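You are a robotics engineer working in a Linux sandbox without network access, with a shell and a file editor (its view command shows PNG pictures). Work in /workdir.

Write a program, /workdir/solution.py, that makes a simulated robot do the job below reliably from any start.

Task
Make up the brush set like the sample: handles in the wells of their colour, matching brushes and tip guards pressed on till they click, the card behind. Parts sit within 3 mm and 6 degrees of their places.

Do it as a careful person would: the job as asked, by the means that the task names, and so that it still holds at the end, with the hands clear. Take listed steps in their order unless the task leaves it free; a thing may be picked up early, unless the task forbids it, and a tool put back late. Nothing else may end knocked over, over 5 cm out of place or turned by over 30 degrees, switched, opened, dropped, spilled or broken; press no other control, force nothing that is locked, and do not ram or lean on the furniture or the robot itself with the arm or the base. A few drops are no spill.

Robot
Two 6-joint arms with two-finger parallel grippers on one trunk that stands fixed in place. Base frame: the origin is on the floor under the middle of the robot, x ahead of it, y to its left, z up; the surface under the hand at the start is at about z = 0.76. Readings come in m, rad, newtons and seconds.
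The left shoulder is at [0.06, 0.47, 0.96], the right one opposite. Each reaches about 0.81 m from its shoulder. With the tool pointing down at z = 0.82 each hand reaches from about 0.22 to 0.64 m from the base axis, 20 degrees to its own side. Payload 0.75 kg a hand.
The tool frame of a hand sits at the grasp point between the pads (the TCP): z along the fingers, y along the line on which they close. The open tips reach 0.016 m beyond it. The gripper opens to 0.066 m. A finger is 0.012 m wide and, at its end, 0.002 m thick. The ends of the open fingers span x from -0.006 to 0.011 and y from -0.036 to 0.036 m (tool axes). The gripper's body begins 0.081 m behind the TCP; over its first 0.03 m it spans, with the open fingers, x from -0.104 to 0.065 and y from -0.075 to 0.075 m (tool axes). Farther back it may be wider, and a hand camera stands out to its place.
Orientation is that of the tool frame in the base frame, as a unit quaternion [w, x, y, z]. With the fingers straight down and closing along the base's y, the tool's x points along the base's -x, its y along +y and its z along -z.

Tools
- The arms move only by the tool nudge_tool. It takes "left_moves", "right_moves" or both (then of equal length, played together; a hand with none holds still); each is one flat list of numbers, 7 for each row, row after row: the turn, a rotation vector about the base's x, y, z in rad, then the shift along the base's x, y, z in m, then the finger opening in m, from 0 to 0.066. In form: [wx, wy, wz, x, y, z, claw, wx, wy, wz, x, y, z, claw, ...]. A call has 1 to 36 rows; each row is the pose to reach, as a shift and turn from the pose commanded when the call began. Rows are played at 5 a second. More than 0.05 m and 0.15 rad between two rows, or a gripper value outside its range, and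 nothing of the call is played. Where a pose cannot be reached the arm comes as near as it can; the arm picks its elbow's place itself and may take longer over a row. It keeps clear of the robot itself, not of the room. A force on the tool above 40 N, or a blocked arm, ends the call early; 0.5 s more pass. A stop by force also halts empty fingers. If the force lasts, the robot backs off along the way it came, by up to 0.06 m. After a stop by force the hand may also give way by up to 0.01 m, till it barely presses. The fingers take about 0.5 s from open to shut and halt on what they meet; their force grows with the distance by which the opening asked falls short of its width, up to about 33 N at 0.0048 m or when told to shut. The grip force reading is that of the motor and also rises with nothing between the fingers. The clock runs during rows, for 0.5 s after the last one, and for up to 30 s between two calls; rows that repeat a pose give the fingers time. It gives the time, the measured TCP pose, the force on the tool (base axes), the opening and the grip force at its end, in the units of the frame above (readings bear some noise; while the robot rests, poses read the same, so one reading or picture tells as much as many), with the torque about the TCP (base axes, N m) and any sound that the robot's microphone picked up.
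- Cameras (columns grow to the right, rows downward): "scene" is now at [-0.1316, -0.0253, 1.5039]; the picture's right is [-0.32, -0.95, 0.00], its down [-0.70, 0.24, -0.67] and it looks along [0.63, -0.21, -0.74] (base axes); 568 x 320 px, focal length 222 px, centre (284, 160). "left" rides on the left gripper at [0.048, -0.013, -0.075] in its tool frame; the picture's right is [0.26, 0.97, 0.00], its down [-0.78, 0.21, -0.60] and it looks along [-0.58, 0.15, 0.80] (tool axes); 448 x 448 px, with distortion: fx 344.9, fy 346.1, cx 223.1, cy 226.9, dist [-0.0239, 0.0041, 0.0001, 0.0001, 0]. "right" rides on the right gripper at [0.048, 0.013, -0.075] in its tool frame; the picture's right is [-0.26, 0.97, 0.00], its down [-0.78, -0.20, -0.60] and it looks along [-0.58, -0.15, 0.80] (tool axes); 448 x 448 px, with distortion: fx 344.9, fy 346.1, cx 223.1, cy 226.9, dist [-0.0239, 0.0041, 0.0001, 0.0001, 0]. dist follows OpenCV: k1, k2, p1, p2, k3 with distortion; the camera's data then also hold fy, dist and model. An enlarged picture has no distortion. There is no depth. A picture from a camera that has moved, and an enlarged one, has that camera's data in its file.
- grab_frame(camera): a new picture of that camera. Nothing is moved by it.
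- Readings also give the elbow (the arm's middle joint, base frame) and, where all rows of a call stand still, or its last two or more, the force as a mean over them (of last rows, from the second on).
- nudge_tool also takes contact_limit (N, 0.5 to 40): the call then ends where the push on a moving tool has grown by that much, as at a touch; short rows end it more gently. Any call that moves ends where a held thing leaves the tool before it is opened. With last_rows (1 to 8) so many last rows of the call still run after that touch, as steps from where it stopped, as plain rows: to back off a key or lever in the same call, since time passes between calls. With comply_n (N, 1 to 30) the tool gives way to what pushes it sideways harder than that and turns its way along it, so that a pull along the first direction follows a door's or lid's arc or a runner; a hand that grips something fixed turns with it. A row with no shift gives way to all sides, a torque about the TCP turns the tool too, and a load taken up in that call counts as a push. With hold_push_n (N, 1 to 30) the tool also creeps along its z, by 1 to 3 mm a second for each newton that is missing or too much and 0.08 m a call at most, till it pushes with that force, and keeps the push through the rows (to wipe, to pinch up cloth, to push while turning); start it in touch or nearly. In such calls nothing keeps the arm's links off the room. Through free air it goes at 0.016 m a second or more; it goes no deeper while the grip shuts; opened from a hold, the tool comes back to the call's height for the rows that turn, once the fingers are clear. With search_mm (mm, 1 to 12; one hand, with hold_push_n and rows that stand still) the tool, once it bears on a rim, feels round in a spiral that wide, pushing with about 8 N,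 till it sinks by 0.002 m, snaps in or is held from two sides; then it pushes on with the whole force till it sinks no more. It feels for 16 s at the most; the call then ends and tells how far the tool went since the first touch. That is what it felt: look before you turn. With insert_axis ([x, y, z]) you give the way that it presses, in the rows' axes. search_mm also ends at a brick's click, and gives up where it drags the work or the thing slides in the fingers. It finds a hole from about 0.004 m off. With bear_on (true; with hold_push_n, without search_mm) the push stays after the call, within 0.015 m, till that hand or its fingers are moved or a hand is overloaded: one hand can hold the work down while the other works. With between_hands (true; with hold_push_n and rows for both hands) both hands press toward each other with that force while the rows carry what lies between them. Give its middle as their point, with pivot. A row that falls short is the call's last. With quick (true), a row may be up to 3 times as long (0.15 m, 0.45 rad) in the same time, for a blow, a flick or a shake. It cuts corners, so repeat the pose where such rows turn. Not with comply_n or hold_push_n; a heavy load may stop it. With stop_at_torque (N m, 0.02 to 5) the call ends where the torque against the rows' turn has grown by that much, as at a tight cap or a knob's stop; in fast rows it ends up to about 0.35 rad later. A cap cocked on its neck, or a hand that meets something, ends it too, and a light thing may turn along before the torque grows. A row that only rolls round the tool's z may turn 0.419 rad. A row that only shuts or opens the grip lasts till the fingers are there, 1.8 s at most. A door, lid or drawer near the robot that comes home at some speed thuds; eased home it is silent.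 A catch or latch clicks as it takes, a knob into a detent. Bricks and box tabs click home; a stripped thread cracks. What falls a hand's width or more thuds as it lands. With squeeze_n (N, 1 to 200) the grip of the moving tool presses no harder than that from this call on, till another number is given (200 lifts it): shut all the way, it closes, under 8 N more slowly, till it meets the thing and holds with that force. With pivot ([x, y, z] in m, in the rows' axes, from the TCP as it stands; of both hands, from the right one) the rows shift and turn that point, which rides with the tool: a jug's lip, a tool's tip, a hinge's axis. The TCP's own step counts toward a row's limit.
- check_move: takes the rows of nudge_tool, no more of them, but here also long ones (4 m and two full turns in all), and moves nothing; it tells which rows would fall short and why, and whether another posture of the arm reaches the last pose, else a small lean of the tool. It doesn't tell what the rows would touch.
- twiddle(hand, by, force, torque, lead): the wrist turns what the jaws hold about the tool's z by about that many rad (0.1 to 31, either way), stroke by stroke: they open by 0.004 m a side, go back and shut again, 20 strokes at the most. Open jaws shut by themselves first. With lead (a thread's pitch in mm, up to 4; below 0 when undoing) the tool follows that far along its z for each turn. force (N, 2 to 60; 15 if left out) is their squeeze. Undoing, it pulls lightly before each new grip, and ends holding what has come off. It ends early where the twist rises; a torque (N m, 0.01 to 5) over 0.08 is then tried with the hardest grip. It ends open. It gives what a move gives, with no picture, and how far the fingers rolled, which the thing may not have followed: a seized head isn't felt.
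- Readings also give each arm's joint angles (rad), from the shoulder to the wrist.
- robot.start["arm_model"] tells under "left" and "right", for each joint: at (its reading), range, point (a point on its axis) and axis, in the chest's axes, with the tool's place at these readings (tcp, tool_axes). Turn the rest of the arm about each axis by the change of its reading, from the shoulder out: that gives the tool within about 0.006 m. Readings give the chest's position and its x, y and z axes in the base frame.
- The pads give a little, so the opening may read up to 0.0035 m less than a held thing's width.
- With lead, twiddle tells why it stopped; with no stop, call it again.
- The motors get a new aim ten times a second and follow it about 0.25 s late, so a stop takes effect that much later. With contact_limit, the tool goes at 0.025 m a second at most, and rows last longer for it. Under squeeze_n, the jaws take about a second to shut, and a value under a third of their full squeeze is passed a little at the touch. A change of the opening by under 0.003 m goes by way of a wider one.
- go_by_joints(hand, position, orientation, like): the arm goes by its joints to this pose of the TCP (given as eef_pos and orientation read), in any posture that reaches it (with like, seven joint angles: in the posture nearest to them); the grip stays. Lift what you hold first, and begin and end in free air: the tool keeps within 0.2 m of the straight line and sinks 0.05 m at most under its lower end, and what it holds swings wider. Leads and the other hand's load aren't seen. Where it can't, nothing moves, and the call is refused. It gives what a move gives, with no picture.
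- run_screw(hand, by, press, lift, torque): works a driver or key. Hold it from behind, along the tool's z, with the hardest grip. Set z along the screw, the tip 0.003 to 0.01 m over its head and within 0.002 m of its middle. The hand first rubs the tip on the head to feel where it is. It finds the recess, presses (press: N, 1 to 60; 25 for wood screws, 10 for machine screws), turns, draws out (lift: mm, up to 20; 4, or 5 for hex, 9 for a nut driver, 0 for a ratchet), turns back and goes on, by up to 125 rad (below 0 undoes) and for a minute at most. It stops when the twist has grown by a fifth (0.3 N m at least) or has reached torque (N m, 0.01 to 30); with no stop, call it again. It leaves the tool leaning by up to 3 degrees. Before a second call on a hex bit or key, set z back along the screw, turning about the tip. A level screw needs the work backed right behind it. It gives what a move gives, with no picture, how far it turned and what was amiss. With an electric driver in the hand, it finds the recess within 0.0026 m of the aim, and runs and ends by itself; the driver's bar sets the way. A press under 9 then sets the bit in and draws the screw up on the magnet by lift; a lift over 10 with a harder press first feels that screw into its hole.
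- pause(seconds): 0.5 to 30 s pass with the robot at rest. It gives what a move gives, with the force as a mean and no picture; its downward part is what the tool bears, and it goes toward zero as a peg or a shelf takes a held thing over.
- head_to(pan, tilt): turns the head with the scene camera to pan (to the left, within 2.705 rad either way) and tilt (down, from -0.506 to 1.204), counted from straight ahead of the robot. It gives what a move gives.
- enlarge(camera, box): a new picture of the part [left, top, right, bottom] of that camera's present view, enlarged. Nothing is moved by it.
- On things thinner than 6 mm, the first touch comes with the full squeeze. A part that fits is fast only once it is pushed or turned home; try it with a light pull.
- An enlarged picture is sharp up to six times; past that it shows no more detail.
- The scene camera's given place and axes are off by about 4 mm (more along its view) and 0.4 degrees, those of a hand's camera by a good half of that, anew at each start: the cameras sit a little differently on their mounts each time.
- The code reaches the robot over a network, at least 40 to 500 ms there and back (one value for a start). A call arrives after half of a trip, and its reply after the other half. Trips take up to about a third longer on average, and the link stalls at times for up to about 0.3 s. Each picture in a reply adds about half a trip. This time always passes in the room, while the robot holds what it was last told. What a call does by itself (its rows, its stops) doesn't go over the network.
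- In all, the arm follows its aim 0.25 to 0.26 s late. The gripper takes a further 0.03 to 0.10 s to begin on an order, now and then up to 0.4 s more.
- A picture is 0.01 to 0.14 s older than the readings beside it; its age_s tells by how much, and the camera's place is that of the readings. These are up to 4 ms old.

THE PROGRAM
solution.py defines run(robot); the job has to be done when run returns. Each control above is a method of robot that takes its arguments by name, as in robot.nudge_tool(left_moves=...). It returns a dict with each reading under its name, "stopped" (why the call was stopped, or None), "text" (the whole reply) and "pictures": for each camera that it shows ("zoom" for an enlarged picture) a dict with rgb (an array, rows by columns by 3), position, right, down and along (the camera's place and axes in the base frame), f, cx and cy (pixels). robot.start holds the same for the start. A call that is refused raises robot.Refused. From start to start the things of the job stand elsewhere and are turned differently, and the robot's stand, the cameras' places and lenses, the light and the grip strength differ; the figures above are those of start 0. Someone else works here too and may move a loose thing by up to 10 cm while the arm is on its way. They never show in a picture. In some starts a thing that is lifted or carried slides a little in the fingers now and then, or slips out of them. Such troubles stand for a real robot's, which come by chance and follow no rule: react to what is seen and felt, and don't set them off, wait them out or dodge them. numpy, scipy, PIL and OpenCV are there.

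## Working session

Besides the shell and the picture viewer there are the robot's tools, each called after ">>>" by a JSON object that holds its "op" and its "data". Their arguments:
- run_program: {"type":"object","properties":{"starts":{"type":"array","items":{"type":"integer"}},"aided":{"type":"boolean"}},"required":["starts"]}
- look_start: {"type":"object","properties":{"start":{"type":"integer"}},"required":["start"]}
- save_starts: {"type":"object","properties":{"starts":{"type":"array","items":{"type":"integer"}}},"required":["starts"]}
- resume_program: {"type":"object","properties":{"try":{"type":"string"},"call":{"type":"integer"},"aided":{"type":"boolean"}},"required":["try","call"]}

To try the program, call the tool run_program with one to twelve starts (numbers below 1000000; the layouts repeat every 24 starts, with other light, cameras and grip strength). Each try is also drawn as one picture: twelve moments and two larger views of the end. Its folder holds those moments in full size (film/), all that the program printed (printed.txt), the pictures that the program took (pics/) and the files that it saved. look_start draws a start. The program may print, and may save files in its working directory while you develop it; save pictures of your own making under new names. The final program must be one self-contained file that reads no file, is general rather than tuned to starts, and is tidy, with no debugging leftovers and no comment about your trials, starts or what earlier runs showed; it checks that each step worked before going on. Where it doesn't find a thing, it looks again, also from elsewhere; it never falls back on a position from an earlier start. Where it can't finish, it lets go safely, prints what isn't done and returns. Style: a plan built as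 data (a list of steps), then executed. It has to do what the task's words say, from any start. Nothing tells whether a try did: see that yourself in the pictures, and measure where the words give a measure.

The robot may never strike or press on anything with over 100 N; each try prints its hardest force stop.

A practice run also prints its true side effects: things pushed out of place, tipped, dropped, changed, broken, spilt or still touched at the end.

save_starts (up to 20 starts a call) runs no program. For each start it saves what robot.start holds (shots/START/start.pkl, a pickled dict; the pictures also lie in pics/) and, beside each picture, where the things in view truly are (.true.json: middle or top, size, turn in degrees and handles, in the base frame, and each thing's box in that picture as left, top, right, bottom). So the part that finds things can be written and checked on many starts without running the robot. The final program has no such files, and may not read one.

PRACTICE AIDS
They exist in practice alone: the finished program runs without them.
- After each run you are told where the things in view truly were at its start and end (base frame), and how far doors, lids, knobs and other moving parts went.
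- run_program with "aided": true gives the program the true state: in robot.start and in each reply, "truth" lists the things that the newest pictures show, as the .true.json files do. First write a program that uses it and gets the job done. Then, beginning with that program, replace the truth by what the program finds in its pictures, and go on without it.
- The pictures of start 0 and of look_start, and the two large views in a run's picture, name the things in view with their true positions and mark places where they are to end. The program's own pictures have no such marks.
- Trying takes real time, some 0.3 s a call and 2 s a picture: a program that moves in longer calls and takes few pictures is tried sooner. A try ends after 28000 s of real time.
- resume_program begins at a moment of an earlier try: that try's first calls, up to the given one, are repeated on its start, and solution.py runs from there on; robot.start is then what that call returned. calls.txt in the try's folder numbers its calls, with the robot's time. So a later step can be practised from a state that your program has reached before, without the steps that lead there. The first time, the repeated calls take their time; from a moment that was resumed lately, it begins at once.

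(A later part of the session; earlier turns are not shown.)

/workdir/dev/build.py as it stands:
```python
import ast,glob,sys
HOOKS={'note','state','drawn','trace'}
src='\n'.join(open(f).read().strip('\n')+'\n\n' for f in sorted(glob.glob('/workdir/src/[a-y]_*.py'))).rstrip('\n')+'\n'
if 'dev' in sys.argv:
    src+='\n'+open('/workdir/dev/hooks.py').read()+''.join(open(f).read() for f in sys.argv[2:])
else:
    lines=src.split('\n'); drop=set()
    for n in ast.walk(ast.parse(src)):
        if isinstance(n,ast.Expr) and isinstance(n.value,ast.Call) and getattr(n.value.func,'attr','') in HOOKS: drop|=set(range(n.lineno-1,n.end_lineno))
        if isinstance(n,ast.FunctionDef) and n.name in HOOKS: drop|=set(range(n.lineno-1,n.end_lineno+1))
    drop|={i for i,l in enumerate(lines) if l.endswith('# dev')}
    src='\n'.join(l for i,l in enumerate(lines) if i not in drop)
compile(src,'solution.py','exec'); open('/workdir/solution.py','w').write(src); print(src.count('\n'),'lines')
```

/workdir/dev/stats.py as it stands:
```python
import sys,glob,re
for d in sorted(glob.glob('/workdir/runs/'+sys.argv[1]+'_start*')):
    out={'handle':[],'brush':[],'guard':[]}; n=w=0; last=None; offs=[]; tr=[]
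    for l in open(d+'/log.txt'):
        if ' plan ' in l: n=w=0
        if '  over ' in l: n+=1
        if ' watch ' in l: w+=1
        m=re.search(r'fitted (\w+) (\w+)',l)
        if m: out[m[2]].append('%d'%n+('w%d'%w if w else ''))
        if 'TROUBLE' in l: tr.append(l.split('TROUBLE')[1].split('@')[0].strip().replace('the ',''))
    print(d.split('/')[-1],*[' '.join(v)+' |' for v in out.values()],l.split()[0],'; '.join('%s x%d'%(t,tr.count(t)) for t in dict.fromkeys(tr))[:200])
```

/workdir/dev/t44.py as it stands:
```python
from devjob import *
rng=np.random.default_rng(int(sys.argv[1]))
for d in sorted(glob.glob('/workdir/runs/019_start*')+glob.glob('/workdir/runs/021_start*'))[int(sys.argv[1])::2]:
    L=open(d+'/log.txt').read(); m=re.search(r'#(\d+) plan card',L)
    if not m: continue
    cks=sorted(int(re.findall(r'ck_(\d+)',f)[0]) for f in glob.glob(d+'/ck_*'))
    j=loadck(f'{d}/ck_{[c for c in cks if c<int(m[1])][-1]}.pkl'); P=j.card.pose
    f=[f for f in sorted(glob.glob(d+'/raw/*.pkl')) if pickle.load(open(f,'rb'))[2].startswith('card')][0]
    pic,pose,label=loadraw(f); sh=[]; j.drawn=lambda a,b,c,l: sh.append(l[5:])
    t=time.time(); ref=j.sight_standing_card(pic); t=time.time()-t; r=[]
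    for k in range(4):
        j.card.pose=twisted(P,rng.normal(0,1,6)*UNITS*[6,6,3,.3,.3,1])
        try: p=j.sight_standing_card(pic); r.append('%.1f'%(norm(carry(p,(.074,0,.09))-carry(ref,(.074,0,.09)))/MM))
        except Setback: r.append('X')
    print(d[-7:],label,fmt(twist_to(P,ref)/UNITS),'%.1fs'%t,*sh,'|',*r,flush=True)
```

```bash
cd /workdir/dev; (python3 t44.py 0 & python3 t44.py 1; wait) 2>&1 | cut -c1-170; cd ..; python3 dev/build.py dev; awk 'length>118{print FILENAME": "FNR": "length}' src/*.py
```

```text
start34 card 0.98 [-1.1,-3.0,1.0,0.5,-0.2,-2.4] 4.9s 0.99 0.99 0.99 0.99 0.99 | 0.0 0.2 0.1 1.5
start32 card 0.99 [-1.7,3.0,-0.2,-0.4,0.0,-4.9] 4.9s 0.99 0.99 0.99 0.99 0.99 | 0.1 0.2 1.4 1.4
start35 card 0.98 [-1.8,-6.8,-2.7,-0.2,0.0,-3.9] 4.0s 0.98 0.98 0.98 0.98 0.98 | 0.1 0.2 0.3 0.3
start36 card 0.98 [3.1,-0.3,0.9,0.2,0.0,-4.2] 4.4s 0.99 0.98 0.99 0.98 0.99 | 1.7 0.2 1.7 0.0
start39 card 0.95 [-5.3,-5.9,0.2,-0.8,-0.5,-4.2] 4.2s 0.98 0.98 0.98 0.98 0.98 | 0.1 0.2 0.4 1.4
start38 card 0.98 [-3.2,-2.1,-0.9,0.1,-0.1,-5.1] 4.5s 0.99 0.98 0.99 0.98 0.99 | 0.3 0.3 0.3 0.2
start43 card 0.99 [1.0,1.3,-0.6,0.1,-0.3,-4.2] 4.5s 0.99 0.99 0.99 0.99 0.99 | 0.0 0.0 1.6 1.6
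start40 card 0.98 [-2.3,-3.8,-0.8,-0.2,0.1,-5.0] 4.6s 0.99 0.97 0.97 0.98 0.99 | 1.8 1.8 0.1 0.0
start45 card 0.67 [-5.2,-13.4,-7.0,-0.3,0.6,-4.1] 5.6s 0.99 0.99 0.87 0.98 0.98 | 0.5 1.8 1.2 1.2
start37 card 0.36 [-6.5,-12.5,-6.1,-1.4,-0.7,-5.7] 4.4s 0.97 0.97 0.97 0.96 0.97 | 0.2 0.6 1.8 0.0
start47 card 0.98 [0.6,-3.1,-0.9,0.1,0.1,-4.5] 5.1s 0.99 0.99 0.98 0.99 0.99 | 0.5 0.5 0.3 1.9
start44 card 0.96 [-1.3,-4.2,-1.0,-0.4,0.1,-4.6] 5.6s 0.99 0.95 0.99 0.94 0.94 | 3.7 0.1 1.7 1.7
start66 card 0.98 [-3.2,-5.9,-2.3,-0.3,-0.0,-3.3] 6.1s 0.98 0.99 0.98 0.99 0.99 | 0.5 0.0 0.1 0.1
start46 card 0.95 [3.7,2.8,-0.4,0.2,0.2,-4.4] 6.6s 0.95 0.96 0.95 0.95 0.95 | 0.0 0.2 1.7 0.1
start64 card 0.98 [-2.9,-5.4,-2.1,-0.1,0.3,-5.5] 6.4s 0.98 0.97 0.98 0.98 0.97 | 0.7 0.8 0.3 0.0
2487 lines
src/b_arm.py: 217: 130
src/c_vision.py: 103: 125
src/g_cell.py: 145: 119
src/h_find.py: 152: 125
src/i_survey.py: 179: 120
src/j_job.py: 59: 121
src/j_job.py: 75: 129
src/j_job.py: 241: 124
src/k_card.py: 96: 122
src/k_card.py: 175: 141
src/k_card.py: 223: 126
```

>>> {"op": "run_program", "data": {"starts": [67,70,71,49,52,58,59,55,63,60,69,48]}}

```text
start 67: the program ran to its end; ended at 1112 s after 600 calls; force stops 0; side effects: none; picture: runs/022_start67/film.png
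truly, at the start (base frame, m): empty brush stand middle [0.385, -0.098, 0.778], turned -15.0 degrees; red handle middle [0.401, 0.129, 0.809], turned -89.0 degrees; yellow handle middle [0.398, 0.237, 0.809], turned -89.0 degrees; green handle middle [0.403, 0.075, 0.809], turned -89.0 degrees; blue handle middle [0.4, 0.183, 0.809], turned -89.0 degrees; header card middle [0.429, -0.377, 0.826], turned -85.0 degrees; thin nylon brush middle [0.317, -0.36, 0.837], turned -85.0 degrees; red tip guard middle [0.325, 0.064, 0.777], turned 125.0 degrees; slim nylon brush middle [0.327, -0.467, 0.837], turned -85.0 degrees; yellow tip guard middle [0.305, 0.18, 0.777], turned -89.0 degrees; medium nylon brush middle [0.313, -0.306, 0.837], turned -85.0 degrees; thick nylon brush middle [0.322, -0.414, 0.837], turned -85.0 degrees; blue tip guard middle [0.306, 0.126, 0.777], turned -89.0 degrees; handle board middle [0.356, 0.154, 0.77], turned -89.0 degrees; brush board middle [0.37, -0.382, 0.772], turned -85.0 degrees; half-bald tube brush middle [0.56, 0.065, 0.768], turned -90.0 degrees
truly, at the end (base frame, m): empty brush stand middle [0.385, -0.098, 0.778], turned -15.0 degrees; red handle middle [0.312, -0.089, 0.808], turned -94.0 degrees; yellow handle middle [0.358, -0.102, 0.808], turned -53.0 degrees; green handle middle [0.405, -0.114, 0.808], turned -124.0 degrees; blue handle middle [0.452, -0.126, 0.808], turned -173.0 degrees; header card middle [0.43, -0.378, 0.826], turned -85.0 degrees; thin nylon brush middle [0.312, -0.089, 0.901], turned -111.0 degrees; slim nylon brush middle [0.358, -0.102, 0.901], turned -78.0 degrees; yellow tip guard middle [0.39, 0.21, 0.777], turned -94.0 degrees; medium nylon brush middle [0.405, -0.114, 0.901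], turned -100.0 degrees; thick nylon brush middle [0.452, -0.126, 0.901], turned -90.0 degrees; brush board middle [0.37, -0.383, 0.772], turned -85.0 degrees
truly, parts that move: bench drawer slides from 0 (shut) to 250 (open) mm: 0 at the start, 0 to 0 on the way, 0 at the end; black feeder lever turns from 0 (shut) to 8 (open) degrees: -0 at the start, -0 to -0 on the way, -0 at the end; white clamp lever turns from 0 (shut) to 60 (open) degrees: 0 at the start, 0 to 0 on the way, 0 at the end; green start button slides from 0 (shut) to 3 (open) mm: -0 at the start, -0 to -0 on the way, -0 at the end; blue rod lock knob turns from 0 (shut) to 120 (open) degrees: -0 at the start, -0 to -0 on the way, -0 at the end
the yellow guard is not where it was
the yellow guard is not where it was
the yellow guard is not where it was
the yellow guard is not where it was
the yellow guard is not where it was
the yellow guard is not where it was
the yellow guard is not where it was
the yellow guard is not where it was
the yellow guard is not where it was
the yellow guard is not where it was
the yellow guard is not where it was
the yellow guard is not where it was
the yellow guard is not where it was
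the yellow guard is not where it was
the yellow guard is not where it was
the yellow guard is not where it was
not done: press the tip guards onto the brushes
not done: stand the card in the slot behind them

start 70: the program ran to its end; ended at 1052 s after 559 calls; force stops 0; side effects: none; picture: runs/022_start70/film.png
truly, at the start (base frame, m): empty brush stand middle [0.365, -0.063, 0.778], turned 138.0 degrees; red handle middle [0.459, 0.148, 0.809], turned -94.0 degrees; yellow handle middle [0.467, 0.255, 0.809], turned -94.0 degrees; green handle middle [0.455, 0.094, 0.809], turned -94.0 degrees; blue handle middle [0.463, 0.201, 0.809], turned -94.0 degrees; header card middle [0.442, -0.366, 0.826], turned -89.0 degrees; thin nylon brush middle [0.331, -0.341, 0.837], turned -89.0 degrees; red tip guard middle [0.36, 0.101, 0.777], turned -94.0 degrees; slim nylon brush middle [0.334, -0.449, 0.837], turned -89.0 degrees; yellow tip guard middle [0.368, 0.208, 0.777], turned -94.0 degrees; medium nylon brush middle [0.33, -0.287, 0.837], turned -89.0 degrees; green tip guard middle [0.38, 0.247, 0.777], turned 175.0 degrees; thick nylon brush middle [0.332, -0.395, 0.837], turned -89.0 degrees; blue tip guard middle [0.364, 0.154, 0.777], turned -94.0 degrees; handle board middle [0.416, 0.178, 0.77], turned -94.0 degrees; brush board middle [0.382, -0.367, 0.772], turned -89.0 degrees
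truly, at the end (base frame, m): empty brush stand middle [0.365, -0.063, 0.778], turned 138.0 degrees; red handle middle [0.426, -0.104, 0.808], turned -140.0 degrees; yellow handle middle [0.391, -0.071, 0.808], turned -76.0 degrees; green handle middle [0.354, -0.039, 0.808], turned -106.0 degrees; blue handle middle [0.319, -0.007, 0.808], turned -87.0 degrees; header card middle [0.351, -0.079, 0.825], turned 138.0 degrees; thin nylon brush middle [0.426, -0.104, 0.901], turned 79.0 degrees; red tip guard middle [0.426, -0.104, 0.968], turned -26.0 degrees; slim nylon brush middle [0.391, -0.071, 0.901], turned -120.0 degrees; yellow tip guard middle [0.391, -0.071, 0.968], turned -45.0 degrees; medium nylon brush middle [0.354, -0.039, 0.901], turned -41.0 degrees; green tip guard middle [0.354, -0.039, 0.968], turned -148.0 degrees; thick nylon brush middle [0.319, -0.007, 0.901], turned -31.0 degrees; blue tip guard middle [0.319, -0.007, 0.968], turned -88.0 degrees
truly, parts that move: bench drawer slides from 0 (shut) to 250 (open) mm: 0 at the start, 0 to 0 on the way, 0 at the end; black feeder lever turns from 0 (shut) to 8 (open) degrees: -0 at the start, -0 to -0 on the way, -0 at the end; picker slide slides from 0 (shut) to 22 (open) mm: -0 at the start, -0 to -0 on the way, -0 at the end; green start button slides from 0 (shut) to 3 (open) mm: -0 at the start, -0 to -0 on the way, -0 at the end; hook spindle turns from 0 (shut) to 360 (open) degrees: 0 at the start, 0 to 0 on the way, 0 at the end

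start 71: the program ran to its end; ended at 817 s after 438 calls; force stops 0; side effects: none; picture: runs/022_start71/film.png
truly, at the start (base frame, m): empty brush stand middle [0.433, -0.134, 0.778], turned 21.0 degrees; red handle middle [0.47, 0.104, 0.809], turned -86.0 degrees; yellow handle middle [0.462, 0.212, 0.809], turned -86.0 degrees; green handle middle [0.475, 0.05, 0.809], turned -86.0 degrees; blue handle middle [0.466, 0.158, 0.809], turned -86.0 degrees; header card middle [0.502, -0.4, 0.826], turned -90.0 degrees; thin nylon brush middle [0.392, -0.374, 0.837], turned -90.0 degrees; red tip guard middle [0.38, 0.043, 0.777], turned -86.0 degrees; slim nylon brush middle [0.392, -0.482, 0.837], turned -90.0 degrees; yellow tip guard middle [0.372, 0.151, 0.777], turned -86.0 degrees; medium nylon brush middle [0.391, -0.32, 0.837], turned -90.0 degrees; green tip guard middle [0.367, 0.205, 0.777], turned -86.0 degrees; thick nylon brush middle [0.392, -0.428, 0.837], turned -90.0 degrees; blue tip guard middle [0.39, 0.114, 0.777], turned 132.0 degrees; brush board middle [0.442, -0.401, 0.772], turned -90.0 degrees; handle board middle [0.423, 0.128, 0.77], turned -86.0 degrees
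truly, at the end (base frame, m): empty brush stand middle [0.433, -0.134, 0.778], turned 21.0 degrees; red handle middle [0.37, -0.17, 0.808], turned -155.0 degrees; yellow handle middle [0.415, -0.153, 0.808], turned -153.0 degrees; green handle middle [0.459, -0.136, 0.808], turned -134.0 degrees; blue handle middle [0.504, -0.119, 0.808], turned -145.0 degrees; header card middle [0.425, -0.115, 0.825], turned 21.0 degrees; thin nylon brush middle [0.37, -0.17, 0.901], turned -42.0 degrees; red tip guard middle [0.37, -0.17, 0.968], turned -105.0 degrees; slim nylon brush middle [0.415, -0.153, 0.901], turned -49.0 degrees; yellow tip guard middle [0.415, -0.153, 0.968], turned -115.0 degrees; medium nylon brush middle [0.459, -0.136, 0.901], turned 30.0 degrees; green tip guard middle [0.459, -0.136, 0.968], turned -85.0 degrees; thick nylon brush middle [0.504, -0.119, 0.901], turned -10.0 degrees; blue tip guard middle [0.504, -0.119, 0.968], turned 103.0 degrees
truly, parts that move: bench drawer slides from 0 (shut) to 250 (open) mm: 0 at the start, 0 to 0 on the way, 0 at the end; black feeder lever turns from 0 (shut) to 8 (open) degrees: -0 at the start, -0 to -0 on the way, -0 at the end; picker slide slides from 0 (shut) to 22 (open) mm: -0 at the start, -0 to -0 on the way, -0 at the end; green start button slides from 0 (shut) to 3 (open) mm: -0 at the start, -0 to -0 on the way, -0 at the end

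start 49: the program ran to its end; ended at 876 s after 446 calls; force stops 0; side effects: none; picture: runs/022_start49/film.png
truly, at the start (base frame, m): empty brush stand middle [0.444, -0.119, 0.778], turned -42.0 degrees; red handle middle [0.469, 0.091, 0.809], turned -89.0 degrees; yellow handle middle [0.467, 0.199, 0.809], turned -89.0 degrees; green handle middle [0.47, 0.037, 0.809], turned -89.0 degrees; blue handle middle [0.468, 0.145, 0.809], turned -89.0 degrees; header card middle [0.461, -0.378, 0.826], turned -91.0 degrees; thin nylon brush middle [0.351, -0.349, 0.837], turned -91.0 degrees; red tip guard middle [0.375, 0.035, 0.777], turned -89.0 degrees; slim nylon brush middle [0.349, -0.457, 0.837], turned -91.0 degrees; yellow tip guard middle [0.373, 0.143, 0.777], turned -89.0 degrees; medium nylon brush middle [0.353, -0.295, 0.837], turned -91.0 degrees; green tip guard middle [0.372, 0.197, 0.777], turned -89.0 degrees; thick nylon brush middle [0.35, -0.403, 0.837], turned -91.0 degrees; blue tip guard middle [0.374, 0.089, 0.777], turned -89.0 degrees; handle board middle [0.424, 0.117, 0.77], turned -89.0 degrees; brush board middle [0.401, -0.377, 0.772], turned -91.0 degrees
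truly, at the end (base frame, m): empty brush stand middle [0.444, -0.119, 0.778], turned -42.0 degrees; red handle middle [0.384, -0.079, 0.808], turned -60.0 degrees; yellow handle middle [0.419, -0.111, 0.808], turned -60.0 degrees; green handle middle [0.455, -0.144, 0.808], turned -135.0 degrees; blue handle middle [0.491, -0.176, 0.808], turned 169.0 degrees; header card middle [0.458, -0.104, 0.825], turned -42.0 degrees; thin nylon brush middle [0.384, -0.079, 0.901], turned -32.0 degrees; red tip guard middle [0.384, -0.079, 0.968], turned -89.0 degrees; slim nylon brush middle [0.419, -0.111, 0.901], turned -126.0 degrees; yellow tip guard middle [0.419, -0.111, 0.968], turned -110.0 degrees; medium nylon brush middle [0.455, -0.144, 0.901], turned 46.0 degrees; green tip guard middle [0.455, -0.144, 0.968], turned -170.0 degrees; thick nylon brush middle [0.491, -0.176, 0.901], turned -93.0 degrees; blue tip guard middle [0.491, -0.176, 0.968], turned -100.0 degrees
truly, parts that move: bench drawer slides from 0 (shut) to 250 (open) mm: 0 at the start, 0 to 0 on the way, 0 at the end; black feeder lever turns from 0 (shut) to 8 (open) degrees: -0 at the start, -0 to -0 on the way, -0 at the end; blue rod lock knob turns from 0 (shut) to 120 (open) degrees: -0 at the start, -0 to -0 on the way, -0 at the end; picker slide slides from 0 (shut) to 22 (open) mm: -0 at the start, -0 to -0 on the way, -0 at the end

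start 52: the program ran to its end; ended at 848 s after 433 calls; force stops 0; side effects: none; picture: runs/022_start52/film.png
truly, at the start (base frame, m): empty brush stand middle [0.401, -0.151, 0.778], turned 53.0 degrees; red handle middle [0.505, 0.071, 0.809], turned -88.0 degrees; yellow handle middle [0.502, 0.179, 0.809], turned -88.0 degrees; green handle middle [0.507, 0.017, 0.809], turned -88.0 degrees; blue handle middle [0.503, 0.125, 0.809], turned -88.0 degrees; header card middle [0.47, -0.394, 0.826], turned -92.0 degrees; thin nylon brush middle [0.36, -0.363, 0.837], turned -92.0 degrees; slim nylon brush middle [0.357, -0.471, 0.837], turned -92.0 degrees; medium nylon brush middle [0.362, -0.309, 0.837], turned -92.0 degrees; thick nylon brush middle [0.359, -0.417, 0.837], turned -92.0 degrees; brush board middle [0.41, -0.392, 0.772], turned -92.0 degrees; bristle hank middle [0.618, 0.385, 0.774], turned -90.0 degrees; paper band middle [0.618, 0.385, 0.774], turned -90.0 degrees; dotted arm cloth middle [0.61, -0.292, 0.766], its own corners [[0.547, -0.159, 0.763], [0.575, -0.431, 0.763], [0.58, -0.432, 0.769], [0.553, -0.161, 0.769]], 53% lying open; bristle hank middle [0.6, 0.322, 0.774], turned -20.0 degrees; paper band middle [0.6, 0.322, 0.774], turned -20.0 degrees
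truly, at the end (base frame, m): empty brush stand middle [0.401, -0.151, 0.778], turned 53.0 degrees; red handle middle [0.365, -0.215, 0.808], turned -145.0 degrees; yellow handle middle [0.395, -0.177, 0.808], turned -126.0 degrees; green handle middle [0.424, -0.139, 0.808], turned -67.0 degrees; blue handle middle [0.453, -0.1, 0.808], turned 173.0 degrees; header card middle [0.383, -0.139, 0.825], turned 53.0 degrees; thin nylon brush middle [0.365, -0.215, 0.901], turned -120.0 degrees; red tip guard middle [0.365, -0.215, 0.968], turned -96.0 degrees; slim nylon brush middle [0.395, -0.177, 0.901], turned 172.0 degrees; yellow tip guard middle [0.395, -0.177, 0.968], turned 77.0 degrees; medium nylon brush middle [0.424, -0.139, 0.901], turned -179.0 degrees; green tip guard middle [0.424, -0.139, 0.968], turned -67.0 degrees; thick nylon brush middle [0.453, -0.1, 0.901], turned -180.0 degrees; blue tip guard middle [0.453, -0.1, 0.968], turned -107.0 degrees; brush board middle [0.409, -0.391, 0.772], turned -92.0 degrees
truly, parts that move: bench drawer slides from 0 (shut) to 250 (open) mm: 0 at the start, 0 to 0 on the way, 0 at the end; black feeder lever turns from 0 (shut) to 8 (open) degrees: -0 at the start, -0 to -0 on the way, -0 at the end; picker slide slides from 0 (shut) to 22 (open) mm: -0 at the start, -0 to -0 on the way, -0 at the end; taped feeder weight slides from 50 (shut) to 158 (open) mm: 49.4 at the start, 49.4 to 49.4 on the way, 49.4 at the end

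start 58: the program ran to its end; ended at 828 s after 443 calls; force stops 0; side effects: none; picture: runs/022_start58/film.png
truly, at the start (base frame, m): empty brush stand middle [0.431, -0.152, 0.778], turned 47.0 degrees; red handle middle [0.472, 0.095, 0.809], turned -101.0 degrees; yellow handle middle [0.492, 0.201, 0.809], turned -101.0 degrees; green handle middle [0.461, 0.042, 0.809], turned -101.0 degrees; blue handle middle [0.482, 0.148, 0.809], turned -101.0 degrees; header card middle [0.486, -0.408, 0.826], turned -83.0 degrees; thin nylon brush middle [0.374, -0.394, 0.837], turned -83.0 degrees; slim nylon brush middle [0.386, -0.501, 0.837], turned -83.0 degrees; medium nylon brush middle [0.368, -0.34, 0.837], turned -83.0 degrees; thick nylon brush middle [0.38, -0.447, 0.837], turned -83.0 degrees; brush board middle [0.427, -0.415, 0.772], turned -83.0 degrees; bristle hank middle [0.618, 0.385, 0.774], turned -90.0 degrees; paper band middle [0.618, 0.385, 0.774], turned -90.0 degrees; dotted arm cloth middle [0.61, -0.292, 0.766], its own corners [[0.547, -0.159, 0.763], [0.575, -0.431, 0.763], [0.58, -0.432, 0.769], [0.553, -0.161, 0.769]], 53% lying open; bristle hank middle [0.6, 0.322, 0.774], turned -20.0 degrees; paper band middle [0.6, 0.322, 0.774], turned -20.0 degrees
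truly, at the end (base frame, m): empty brush stand middle [0.431, -0.152, 0.778], turned 47.0 degrees; red handle middle [0.391, -0.211, 0.808], turned -165.0 degrees; yellow handle middle [0.423, -0.177, 0.808], turned -143.0 degrees; green handle middle [0.455, -0.142, 0.808], turned -136.0 degrees; blue handle middle [0.488, -0.106, 0.808], turned 156.0 degrees; header card middle [0.415, -0.138, 0.825], turned 47.0 degrees; thin nylon brush middle [0.391, -0.211, 0.901], turned -37.0 degrees; red tip guard middle [0.391, -0.211, 0.968], turned -124.0 degrees; slim nylon brush middle [0.423, -0.177, 0.901], turned -65.0 degrees; yellow tip guard middle [0.423, -0.177, 0.968], turned 109.0 degrees; medium nylon brush middle [0.455, -0.142, 0.901], turned -87.0 degrees; green tip guard middle [0.455, -0.142, 0.968], turned -134.0 degrees; thick nylon brush middle [0.488, -0.106, 0.901], turned -98.0 degrees; blue tip guard middle [0.488, -0.106, 0.968], turned -124.0 degrees; brush board middle [0.424, -0.415, 0.772], turned -83.0 degrees
truly, parts that move: bench drawer slides from 0 (shut) to 250 (open) mm: 0 at the start, 0 to 0 on the way, 0 at the end; black feeder lever turns from 0 (shut) to 8 (open) degrees: -0 at the start, -0 to -0 on the way, -0 at the end; blue rod lock knob turns from 0 (shut) to 120 (open) degrees: -0 at the start, -0 to -0 on the way, -0 at the end; picker slide slides from 0 (shut) to 22 (open) mm: -0 at the start, -0 to -0 on the way, -0 at the end; green start button slides from 0 (shut) to 3 (open) mm: -0 at the start, -0 to -0 on the way, -0 at the end; taped feeder weight slides from 50 (shut) to 158 (open) mm: 49.4 at the start, 49.4 to 49.4 on the way, 49.4 at the end

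start 59: the program ran to its end; ended at 1241 s after 586 calls; force stops 0; side effects: none; picture: runs/022_start59/film.png
truly, at the start (base frame, m): empty brush stand middle [0.406, -0.126, 0.778], turned 105.0 degrees; red handle middle [0.49, 0.131, 0.809], turned -88.0 degrees; yellow handle middle [0.485, 0.239, 0.809], turned -88.0 degrees; green handle middle [0.492, 0.077, 0.809], turned -88.0 degrees; blue handle middle [0.488, 0.185, 0.809], turned -88.0 degrees; header card middle [0.47, -0.412, 0.826], turned -92.0 degrees; thin nylon brush middle [0.361, -0.381, 0.837], turned -92.0 degrees; red tip guard middle [0.397, 0.073, 0.777], turned -88.0 degrees; slim nylon brush middle [0.357, -0.489, 0.837], turned -92.0 degrees; yellow tip guard middle [0.393, 0.181, 0.777], turned -88.0 degrees; medium nylon brush middle [0.363, -0.327, 0.837], turned -92.0 degrees; thick nylon brush middle [0.359, -0.435, 0.837], turned -92.0 degrees; blue tip guard middle [0.395, 0.127, 0.777], turned -88.0 degrees; handle board middle [0.444, 0.156, 0.77], turned -88.0 degrees; bench drawer middle [0.408, -0.07, 0.669], slid to 0.0 (shut 0.0, open 0.25); half-bald tube brush middle [0.61, 0.015, 0.768], turned -90.0 degrees
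truly, at the end (base frame, m): empty brush stand middle [0.406, -0.126, 0.778], turned 105.0 degrees; red handle middle [0.435, -0.193, 0.808], turned -134.0 degrees; yellow handle middle [0.423, -0.146, 0.808], turned -74.0 degrees; green handle middle [0.41, -0.099, 0.808], turned 177.0 degrees; blue handle middle [0.398, -0.053, 0.808], turned -84.0 degrees; header card middle [0.471, -0.411, 0.826], turned -93.0 degrees; thin nylon brush middle [0.435, -0.193, 0.901], turned -58.0 degrees; red tip guard middle [0.537, 0.136, 0.775], turned -131.0 degrees; slim nylon brush middle [0.423, -0.146, 0.901], turned -47.0 degrees; medium nylon brush middle [0.41, -0.099, 0.901], turned -122.0 degrees; thick nylon brush middle [0.398, -0.053, 0.901], turned -158.0 degrees; brush board middle [0.411, -0.409, 0.772], turned -93.0 degrees
truly, parts that move: bench drawer slides from 0 (shut) to 250 (open) mm: 0 at the start, 0 to 0 on the way, 0 at the end; black feeder lever turns from 0 (shut) to 8 (open) degrees: -0 at the start, -0 to -0 on the way, -0 at the end
the right arm was stopped: stopped in row 11 (right hand): the held th
no hand can get at the red guard
no hand can get at the red guard
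no hand can get at the red guard
no hand can get at the red guard
no hand can get at the red guard
no hand can get at the red guard
no hand can get at the red guard
no hand can get at the red guard
no hand can get at the red guard
no hand can get at the red guard
no hand can get at the red guard
no hand can get at the red guard
no hand can get at the red guard
no hand can get at the red guard
no hand can get at the red guard
not done: press the tip guards onto the brushes
not done: stand the card in the slot behind them

start 55: the program ran to its end; ended at 848 s after 442 calls; force stops 0; side effects: none; picture: runs/022_start55/film.png
truly, at the start (base frame, m): empty brush stand middle [0.434, -0.14, 0.778], turned 123.0 degrees; red handle middle [0.452, 0.087, 0.809], turned -90.0 degrees; yellow handle middle [0.452, 0.195, 0.809], turned -90.0 degrees; green handle middle [0.452, 0.033, 0.809], turned -90.0 degrees; blue handle middle [0.452, 0.141, 0.809], turned -90.0 degrees; header card middle [0.486, -0.44, 0.826], turned -96.0 degrees; thin nylon brush middle [0.379, -0.402, 0.837], turned -96.0 degrees; red tip guard middle [0.357, 0.033, 0.777], turned -90.0 degrees; slim nylon brush middle [0.368, -0.509, 0.837], turned -96.0 degrees; yellow tip guard middle [0.357, 0.141, 0.777], turned -90.0 degrees; medium nylon brush middle [0.384, -0.348, 0.837], turned -96.0 degrees; green tip guard middle [0.371, 0.203, 0.777], turned 126.0 degrees; thick nylon brush middle [0.374, -0.456, 0.837], turned -96.0 degrees; blue tip guard middle [0.357, 0.087, 0.777], turned -90.0 degrees; handle board middle [0.407, 0.114, 0.77], turned -90.0 degrees; brush board middle [0.426, -0.434, 0.772], turned -96.0 degrees
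truly, at the end (base frame, m): empty brush stand middle [0.434, -0.14, 0.778], turned 123.0 degrees; red handle middle [0.481, -0.195, 0.808], turned -148.0 degrees; yellow handle middle [0.457, -0.154, 0.808], turned -58.0 degrees; green handle middle [0.43, -0.113, 0.808], turned -117.0 degrees; blue handle middle [0.404, -0.074, 0.808], turned -58.0 degrees; header card middle [0.416, -0.152, 0.825], turned 123.0 degrees; thin nylon brush middle [0.481, -0.195, 0.901], turned 56.0 degrees; red tip guard middle [0.482, -0.195, 0.968], turned -108.0 degrees; slim nylon brush middle [0.457, -0.154, 0.901], turned 7.0 degrees; yellow tip guard middle [0.457, -0.154, 0.968], turned -118.0 degrees; medium nylon brush middle [0.43, -0.113, 0.901], turned -53.0 degrees; green tip guard middle [0.43, -0.113, 0.968], turned 117.0 degrees; thick nylon brush middle [0.404, -0.074, 0.901], turned -90.0 degrees; blue tip guard middle [0.404, -0.074, 0.968], turned -48.0 degrees; brush board middle [0.424, -0.434, 0.772], turned -96.0 degrees
truly, parts that move: bench drawer slides from 0 (shut) to 250 (open) mm: 0 at the start, 0 to 0 on the way, 0 at the end; black feeder lever turns from 0 (shut) to 8 (open) degrees: -0 at the start, -0 to -0 on the way, -0 at the end; blue rod lock knob turns from 0 (shut) to 120 (open) degrees: -0 at the start, -0 to -0 on the way, -0 at the end

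start 63: the program ran to its end; ended at 888 s after 430 calls; force stops 0; side effects: none; picture: runs/022_start63/film.png
truly, at the start (base frame, m): empty brush stand middle [0.378, -0.151, 0.778], turned 133.0 degrees; red handle middle [0.421, 0.058, 0.809], turned -95.0 degrees; yellow handle middle [0.43, 0.165, 0.809], turned -95.0 degrees; green handle middle [0.416, 0.004, 0.809], turned -95.0 degrees; blue handle middle [0.426, 0.111, 0.809], turned -95.0 degrees; header card middle [0.438, -0.453, 0.826], turned -76.0 degrees; thin nylon brush middle [0.325, -0.454, 0.837], turned -76.0 degrees; red tip guard middle [0.321, 0.012, 0.777], turned -95.0 degrees; slim nylon brush middle [0.351, -0.559, 0.837], turned -76.0 degrees; yellow tip guard middle [0.343, 0.132, 0.777], turned 88.0 degrees; medium nylon brush middle [0.311, -0.402, 0.837], turned -76.0 degrees; green tip guard middle [0.336, 0.174, 0.777], turned -95.0 degrees; thick nylon brush middle [0.338, -0.506, 0.837], turned -76.0 degrees; blue tip guard middle [0.326, 0.066, 0.777], turned -95.0 degrees; handle board middle [0.378, 0.089, 0.77], turned -95.0 degrees; brush board middle [0.38, -0.468, 0.772], turned -76.0 degrees
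truly, at the end (base frame, m): empty brush stand middle [0.378, -0.151, 0.778], turned 133.0 degrees; red handle middle [0.436, -0.196, 0.808], turned -82.0 degrees; yellow handle middle [0.402, -0.161, 0.808], turned -42.0 degrees; green handle middle [0.371, -0.126, 0.808], turned -103.0 degrees; blue handle middle [0.337, -0.091, 0.808], turned -72.0 degrees; header card middle [0.363, -0.166, 0.825], turned 133.0 degrees; thin nylon brush middle [0.436, -0.196, 0.901], turned -42.0 degrees; red tip guard middle [0.436, -0.196, 0.968], turned -132.0 degrees; slim nylon brush middle [0.402, -0.161, 0.901], turned -121.0 degrees; yellow tip guard middle [0.402, -0.161, 0.968], turned 71.0 degrees; medium nylon brush middle [0.371, -0.126, 0.901], turned -99.0 degrees; green tip guard middle [0.371, -0.126, 0.968], turned -102.0 degrees; thick nylon brush middle [0.337, -0.091, 0.901], turned -92.0 degrees; blue tip guard middle [0.337, -0.091, 0.968], turned -62.0 degrees; brush board middle [0.38, -0.468, 0.772], turned -76.0 degrees
truly, parts that move: bench drawer slides from 0 (shut) to 250 (open) mm: 0 at the start, 0 to 0 on the way, 0 at the end; black feeder lever turns from 0 (shut) to 8 (open) degrees: -0 at the start, -0 to -0 on the way, -0 at the end; green start button slides from 0 (shut) to 3 (open) mm: -0 at the start, -0 to -0 on the way, -0 at the end; hook spindle turns from 0 (shut) to 360 (open) degrees: 0 at the start, 0 to 0 on the way, 0 at the end; blue rod lock knob turns from 0 (shut) to 120 (open) degrees: -0 at the start, -0 to -0 on the way, -0 at the end; taped feeder weight slides from 50 (shut) to 158 (open) mm: 49.4 at the start, 49.4 to 49.4 on the way, 49.4 at the end

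start 60: the program ran to its end; ended at 918 s after 468 calls; force stops 0; side effects: none; picture: runs/022_start60/film.png
truly, at the start (base frame, m): empty brush stand middle [0.362, -0.125, 0.778], turned 102.0 degrees; red handle middle [0.484, 0.131, 0.809], turned -94.0 degrees; yellow handle middle [0.491, 0.238, 0.809], turned -94.0 degrees; green handle middle [0.48, 0.077, 0.809], turned -94.0 degrees; blue handle middle [0.488, 0.185, 0.809], turned -94.0 degrees; header card middle [0.467, -0.404, 0.826], turned -93.0 degrees; thin nylon brush middle [0.359, -0.37, 0.837], turned -93.0 degrees; red tip guard middle [0.397, 0.093, 0.777], turned 52.0 degrees; slim nylon brush middle [0.352, -0.478, 0.837], turned -93.0 degrees; yellow tip guard middle [0.393, 0.191, 0.777], turned -94.0 degrees; medium nylon brush middle [0.362, -0.317, 0.837], turned -93.0 degrees; green tip guard middle [0.413, 0.244, 0.777], turned 50.0 degrees; thick nylon brush middle [0.356, -0.424, 0.837], turned -93.0 degrees; blue tip guard middle [0.389, 0.137, 0.777], turned -94.0 degrees; handle board middle [0.441, 0.161, 0.77], turned -94.0 degrees; bench drawer middle [0.408, -0.07, 0.669], slid to 0.0 (shut 0.0, open 0.25)
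truly, at the end (base frame, m): empty brush stand middle [0.362, -0.125, 0.778], turned 102.0 degrees; red handle middle [0.388, -0.193, 0.808], turned -102.0 degrees; yellow handle middle [0.378, -0.146, 0.808], turned 179.0 degrees; green handle middle [0.368, -0.099, 0.808], turned -76.0 degrees; blue handle middle [0.358, -0.053, 0.808], turned -90.0 degrees; header card middle [0.342, -0.13, 0.825], turned 102.0 degrees; thin nylon brush middle [0.388, -0.193, 0.901], turned -132.0 degrees; red tip guard middle [0.388, -0.193, 0.968], turned 77.0 degrees; slim nylon brush middle [0.378, -0.146, 0.901], turned -141.0 degrees; yellow tip guard middle [0.378, -0.146, 0.968], turned -111.0 degrees; medium nylon brush middle [0.368, -0.099, 0.901], turned -132.0 degrees; green tip guard middle [0.368, -0.099, 0.968], turned 42.0 degrees; thick nylon brush middle [0.358, -0.053, 0.901], turned -161.0 degrees; blue tip guard middle [0.358, -0.053, 0.968], turned -72.0 degrees; brush board middle [0.405, -0.398, 0.772], turned -94.0 degrees
truly, parts that move: bench drawer slides from 0 (shut) to 250 (open) mm: 0 at the start, 0 to 0 on the way, 0 at the end; black feeder lever turns from 0 (shut) to 8 (open) degrees: -0 at the start, -0 to -0 on the way, -0 at the end; white clamp lever turns from 0 (shut) to 60 (open) degrees: 0 at the start, 0 to 0 on the way, 0 at the end; clamp jaw slides from 0 (shut) to 8 (open) mm: 0 at the start, 0 to 0 on the way, 0 at the end; blue rod lock knob turns from 0 (shut) to 120 (open) degrees: -0 at the start, -0 to -0 on the way, -0 at the end; taped feeder weight slides from 50 (shut) to 158 (open) mm: 49.4 at the start, 49.4 to 49.4 on the way, 49.4 at the end
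the red guard is not where it was

start 69: the program ran to its end; ended at 880 s after 431 calls; force stops 0; side effects: none; picture: runs/022_start69/film.png
truly, at the start (base frame, m): empty brush stand middle [0.406, -0.187, 0.778], turned -99.0 degrees; red handle middle [0.41, 0.046, 0.809], turned -100.0 degrees; yellow handle middle [0.43, 0.152, 0.809], turned -100.0 degrees; green handle middle [0.401, -0.007, 0.809], turned -100.0 degrees; blue handle middle [0.42, 0.099, 0.809], turned -100.0 degrees; header card middle [0.441, -0.48, 0.826], turned -103.0 degrees; thin nylon brush middle [0.34, -0.428, 0.837], turned -103.0 degrees; red tip guard middle [0.326, 0.027, 0.777], turned -168.0 degrees; slim nylon brush middle [0.316, -0.533, 0.837], turned -103.0 degrees; yellow tip guard middle [0.327, 0.116, 0.777], turned -100.0 degrees; medium nylon brush middle [0.353, -0.376, 0.837], turned -103.0 degrees; green tip guard middle [0.336, 0.17, 0.777], turned -100.0 degrees; thick nylon brush middle [0.328, -0.481, 0.837], turned -103.0 degrees; blue tip guard middle [0.317, 0.063, 0.777], turned -100.0 degrees; handle board middle [0.371, 0.081, 0.77], turned -100.0 degrees; brush board middle [0.383, -0.466, 0.772], turned -103.0 degrees
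truly, at the end (base frame, m): empty brush stand middle [0.406, -0.187, 0.778], turned -99.0 degrees; red handle middle [0.407, -0.115, 0.808], turned -89.0 degrees; yellow handle middle [0.399, -0.162, 0.808], turned -100.0 degrees; green handle middle [0.391, -0.209, 0.808], turned -119.0 degrees; blue handle middle [0.383, -0.256, 0.808], turned -51.0 degrees; header card middle [0.426, -0.191, 0.825], turned -99.0 degrees; thin nylon brush middle [0.407, -0.115, 0.901], turned -62.0 degrees; red tip guard middle [0.407, -0.115, 0.968], turned -157.0 degrees; slim nylon brush middle [0.399, -0.162, 0.901], turned -52.0 degrees; yellow tip guard middle [0.399, -0.162, 0.968], turned -100.0 degrees; medium nylon brush middle [0.391, -0.209, 0.901], turned -71.0 degrees; green tip guard middle [0.391, -0.209, 0.968], turned -88.0 degrees; thick nylon brush middle [0.383, -0.256, 0.901], turned 6.0 degrees; blue tip guard middle [0.383, -0.256, 0.968], turned -120.0 degrees; brush board middle [0.379, -0.466, 0.772], turned -104.0 degrees
truly, parts that move: bench drawer slides from 0 (shut) to 250 (open) mm: 0 at the start, 0 to 0 on the way, 0 at the end; black feeder lever turns from 0 (shut) to 8 (open) degrees: -0 at the start, -0 to -0 on the way, -0 at the end; blue rod lock knob turns from 0 (shut) to 120 (open) degrees: -0 at the start, -0 to -0 on the way, -0 at the end; taped feeder weight slides from 50 (shut) to 158 (open) mm: 49.4 at the start, 49.4 to 49.4 on the way, 49.4 at the end

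start 48: the program ran to its end; ended at 808 s after 420 calls; force stops 0; side effects: none; picture: runs/022_start48/film.png
truly, at the start (base frame, m): empty brush stand middle [0.407, -0.147, 0.778], turned 155.0 degrees; red handle middle [0.454, 0.103, 0.809], turned -90.0 degrees; yellow handle middle [0.455, 0.211, 0.809], turned -90.0 degrees; green handle middle [0.454, 0.049, 0.809], turned -90.0 degrees; blue handle middle [0.455, 0.157, 0.809], turned -90.0 degrees; header card middle [0.501, -0.406, 0.826], turned -82.0 degrees; thin nylon brush middle [0.389, -0.395, 0.837], turned -82.0 degrees; red tip guard middle [0.365, 0.065, 0.777], turned 93.0 degrees; slim nylon brush middle [0.403, -0.502, 0.837], turned -82.0 degrees; yellow tip guard middle [0.379, 0.172, 0.777], turned -46.0 degrees; medium nylon brush middle [0.381, -0.341, 0.837], turned -82.0 degrees; green tip guard middle [0.36, 0.211, 0.777], turned -90.0 degrees; thick nylon brush middle [0.396, -0.448, 0.837], turned -82.0 degrees; blue tip guard middle [0.359, 0.103, 0.777], turned -90.0 degrees; handle board middle [0.41, 0.13, 0.77], turned -90.0 degrees; brush board middle [0.442, -0.415, 0.772], turned -82.0 degrees
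truly, at the end (base frame, m): empty brush stand middle [0.407, -0.147, 0.778], turned 155.0 degrees; red handle middle [0.478, -0.166, 0.808], turned -75.0 degrees; yellow handle middle [0.434, -0.146, 0.808], turned 155.0 degrees; green handle middle [0.39, -0.126, 0.808], turned -7.0 degrees; blue handle middle [0.346, -0.106, 0.808], turned -58.0 degrees; header card middle [0.399, -0.164, 0.826], turned 155.0 degrees; thin nylon brush middle [0.478, -0.166, 0.901], turned -8.0 degrees; red tip guard middle [0.478, -0.166, 0.968], turned 69.0 degrees; slim nylon brush middle [0.434, -0.146, 0.901], turned -25.0 degrees; yellow tip guard middle [0.434, -0.146, 0.968], turned -131.0 degrees; medium nylon brush middle [0.39, -0.126, 0.901], turned -16.0 degrees; green tip guard middle [0.39, -0.126, 0.968], turned -134.0 degrees; thick nylon brush middle [0.346, -0.106, 0.901], turned -71.0 degrees; blue tip guard middle [0.346, -0.106, 0.968], turned -104.0 degrees
truly, parts that move: bench drawer slides from 0 (shut) to 250 (open) mm: 0 at the start, 0 to 0 on the way, 0 at the end; black feeder lever turns from 0 (shut) to 8 (open) degrees: -0 at the start, -0 to -0 on the way, -0 at the end; green start button slides from 0 (shut) to 3 (open) mm: -0 at the start, -0 to -0 on the way, -0 at the end; hook spindle turns from 0 (shut) to 360 (open) degrees: 0 at the start, 0 to 0 on the way, 0 at the end; blue rod lock knob turns from 0 (shut) to 120 (open) degrees: -0 at the start, -0 to -0 on the way, -0 at the end
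```

```bash
cd /workdir; python3 dev/stats.py 022 | cut -c1-260; grep -n -B22 -A45 -m1 "TROUBLE" runs/022_start67/log.txt | grep -v shows | cut -c1-200
```

```text
022_start48 1 1 1 1 | 1 1 1 1 | 1w2 1w2 1w3 1w2 | 806.4 
022_start49 1 1 1 1 | 1 1 1 1 | 1w2 1w2 1w2 1w2 | 875.2 
022_start52 2w1 1 1 1 | 1 1 1 1 | 1w2 1w2 1w2 1w2 | 847.7 
022_start55 1 1 1 1 | 1 2w1 2w1 1 | 1w2 1w2 1w2 1w2 | 847.3 
022_start58 1 1 2w1 1 | 1 1 1 1 | 1w2 1w2 1w2 1w2 | 826.9 
022_start59 2w1 1 1 1 | 1 1 1 1 | 1w2 1w2 1w2 | 1240.9 right arm was stopped: stopped in row 11 (right hand): held thing left tool; commanded pose is now measured one x1; no hand can get at red guard x15; not done: press tip guards onto brushes x1; not do
022_start60 2w1 1 1 1 | 1 1 1 1 | 1w2 1w2 1w2 1w2 | 916.8 red guard is not where it was x1
022_start63 1 1 1 1 | 1 1 1 1 | 1w2 1w2 1w2 1w2 | 885.9 
022_start67 1 1 1 2w1 | 1 1 1 1 | 1w2 1w2 3w4 | 1111.5 yellow guard is not where it was x16; not done: press tip guards onto brushes x1; not done: stand card in slot behind them x1
022_start69 1 1 1 1 | 1 1 1 1 | 1w2 1w2 1w2 1w2 | 878.1 
022_start70 3w3 2w1 4w5 4w5 | 1 1 1 1 | 1w2 1w2 1w2 1w2 | 1051.5 
022_start71 1 1 1 1 | 1 1 1 1 | 1w2 1w2 1w2 1w2 | 816.8 
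312- 554.9 #307 CHECKPOINT
313- 554.9 #307 plan blue guard right 0.4418 [1.2,0.9,1.1,0.0,0.6,-0.1] 0.016 None
314- 566.3 #310 sight blue guard [0.3043,0.1209,0.7715] [0.1,-3.7,2.5,-0.3,0.6,-0.0] 0.9898
315- 569.8 #312 settle right 0 [-1.0,-0.8,0.2] [3.2,-2.2,2.0,-13.1,3.0,9.8] [0.0,0.0,0.0,0.0,0.0,0.0] [-1.0,-1.0,1.0,1.0,-1.0,-1.0]
316- 569.8 #313 sight blue guard [0.3047,0.1217,0.7707] [-0.0,-0.1,0.1,-0.2,-0.0,-0.0] 0.9898
317- 571.4 #314   at e [-0.9,-0.5,1.1] w29.3 F [-3.3,-8.1,2.2] 
318- 572.9 #315   shut e [-0.9,-0.1,1.0] w11.3 F [-3.4,-9.5,2.0] 
319- 574.3 #316   up e [-1.7,-0.7,-4.6] w11.3 F [1.4,2.3,-4.0] 
320- 574.3 #317 held blue guard [-1.0,-0.0,-0.8,0.1,-0.7,-0.1] 0.0113 0.8587
321- 579.6 #319 held blue guard [1.2,0.2,1.8,-0.0,0.4,0.0] 0.0113 0.8298
322- 585.4 #322 watch [9.7,2.3] beside 2.402 surprise -3.449 [-3.3,-0.8]
323- 591.9 #325 watch [5.9,8.0] beside 0.1288 surprise 0.23 [-3.4,-0.5]
324- 594.5 #326 settle right 0 [-0.1,-0.4,0.5] [1.8,0.2,-1.0,-0.9,1.1,4.6] [0.0,0.0,0.0,0.0,0.0,0.0] [-1.0,-1.0,-1.0,1.0,1.0,-1.0]
325- 594.5 #326   over e [-0.1,-0.4,0.5] w11.3 F [0.4,0.9,3.1] off [-3.5,-0.8,4.5]
326- 596.0 #327   enter e [-0.9,0.1,0.4] w11.3 F [0.7,0.0,3.5] off [-4.2,-0.4,-3.6]
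327- 597.1 #328   enter e [-0.3,0.2,1.8] w11.3 F [0.8,0.1,3.5] off [-3.7,-0.2,-5.2]
328- 598.1 #329   > nudge_tool None heard: snap
329- 598.1 #329   press 3 e [-0.8,0.8,0.4] w11.3 F [-1.8,-1.5,6.9] off [-4.2,0.4,-6.6]
330- 603.3 #334 sight blue guard [0.4462,-0.1291,0.9626] [0.3,0.1,1.5,0.3,0.4,-0.0] 0.9688
331- 603.3 #334 fitted blue guard [-3.5,0.3,3.2,0.3,0.4,-50.2]
332- 603.3 #334 CHECKPOINT
333- 603.3 #334 plan yellow guard right 1.751 [1.2,1.0,1.0,0.3,0.5,-0.5] 0.016 None
334: 614.7 #337 TROUBLE the yellow guard is not where it was @ fit_next>grasp>sight
335- 616.3 #338 CHECKPOINT
336- 616.3 #338 SURVEY
337- 623.9 #343 stand score 1.971
338- 623.9 #344 set [0.3,0.5,-0.7,-0.2,-0.3,0.1] 0.5026
349- 623.9 #345 found green guard [0.3133,0.2219,0.7690] True 0 0.6177
350- 623.9 #345 found yellow guard [0.3894,0.2105,0.7690] True 0 0.8545
351- 623.9 #345 spots [0.3520,-0.0060,0.7690] [0.3880,-0.0080,0.7690] [0.3240,0.0620,0.7690] [0.4240,-0.0060,0.7690] [0.4580,0.0040,0.7690]
352- 623.9 #345 CHECKPOINT
353- 623.9 #345 plan green guard left 3.306 [0.5,0.3,2.5,-1.4,-0.6,0.6] 0.016 None
354- 638.7 #348 sight green guard [0.3109,0.2220,0.7696] [-2.4,0.1,0.6,-0.1,0.5,-0.0] 0.7857
355- 642.4 #350 settle left 0 [-0.8,1.4,-1.3] [-4.8,4.1,0.6,-0.5,-4.3,-6.2] [0.0,0.0,0.0,0.0,0.0,0.0] [-1.0,-1.0,1.0,-1.0,-1.0,1.0]
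356- 644.2 #351 settle left 1 [-0.6,-0.2,-1.0] [3.2,2.1,-1.4,2.5,4.7,-1.2] [3.4,-2.6,-1.5,0.2,3.2,4.6] [-1.0,-1.0,1.0,-1.0,-1.0,1.0]
357- 644.2 #352 sight green guard [0.3119,0.2221,0.7695] [0.8,0.4,0.1,-0.0,0.2,-0.0] 0.79
358- 646.0 #353   at e [0.3,0.2,0.4] w28.8 F [-4.0,6.7,11.1] 
359- 647.5 #354   shut e [1.6,-0.7,0.2] w11.5 F [-3.3,4.3,6.5] 
360- 649.7 #355   up e [0.1,-1.1,-0.2] w11.5 F [1.1,-0.8,-4.9] 
361- 649.7 #356 held green guard [-1.3,2.5,-1.3,-0.3,-0.3,0.3] 0.0115 0.5932
362- 660.8 #359 held green guard [-0.1,0.3,0.2,-0.3,-0.5,0.3] 0.0115 0.5873
363- 667.6 #362 watch [-9.6,-2.8] beside 0.4862 surprise 1.401 [-1.3,-0.4]
364- 672.4 #365 watch [-8.3,5.5] beside -3.033 surprise 2.837 [-2.4,3.0]
365- 674.9 #366 settle left 0 [-0.2,0.1,-0.8] [0.9,5.4,-8.4,0.4,7.5,-2.8] [0.0,0.0,0.0,0.0,0.0,0.0] [1.0,1.0,-1.0,-1.0,1.0,1.0]
366- 674.9 #366   over e [-0.2,0.1,-0.8] w11.5 F [6.1,-9.8,1.4] off [-2.6,3.1,3.2]
367- 676.3 #367   enter e [0.4,-0.2,6.9] w11.5 F [7.3,-10.0,3.7] off [-1.8,2.7,2.9]
368- 677.5 #368   enter e [0.7,-0.4,9.6] w11.5 F [7.2,-11.2,5.6] off [-1.5,2.4,2.7]
369- 678.8 #370 held green guard [0.1,0.4,0.4,-0.2,-0.5,0.2] 0.0115 0.5507
370- 681.3 #371 settle left 0 [0.6,-0.0,-0.9] [-1.2,4.0,-3.5,2.9,1.2,-5.8] [0.0,0.0,0.0,0.0,0.0,0.0] [1.0,1.0,-1.0,-1.0,1.0,1.0]
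371- 681.3 #371   over e [0.6,-0.0,-0.9] w11.5 F [8.6,-13.4,2.5] off [-1.8,2.4,3.1]
372- 682.8 #372   enter e [1.0,0.1,6.8] w11.5 F [7.6,-12.6,4.3] off [-1.2,2.4,2.9]
373- 683.9 #373   enter e [1.1,0.1,9.4] w11.5 F [5.7,-7.2,4.1] off [-1.0,2.4,2.5]
374- 685.0 #374   enter e [1.1,-0.1,12.2] w11.5 F [6.1,-10.2,6.4] off [-0.9,2.0,2.3]
375- 686.5 #376 held green guard [-0.4,-0.2,-0.1,-0.2,-0.5,0.2] 0.0115 0.6154
376- 691.1 #379 watch [-9.6,-2.8] beside -1.088 surprise -0.4099 [-2.0,3.1]
377- 696.4 #382 watch [-8.3,5.6] beside 0.3782 surprise 0.009764 [-2.0,3.1]
378- 698.9 #383 settle left 0 [-0.2,0.8,-3.7] [-0.8,3.3,3.3,1.4,-0.0,-2.3] [0.0,0.0,0.0,0.0,0.0,0.0] [1.0,1.0,-1.0,-1.0,1.0,1.0]
379- 700.7 #384 settle left 1 [0.0,0.2,-2.0] [-0.8,6.3,-6.7,1.4,7.0,-3.3] [0.2,-1.0,-3.7,0.3,0.2,0.3] [1.0,1.0,-1.0,-1.0,1.0,1.0]
```

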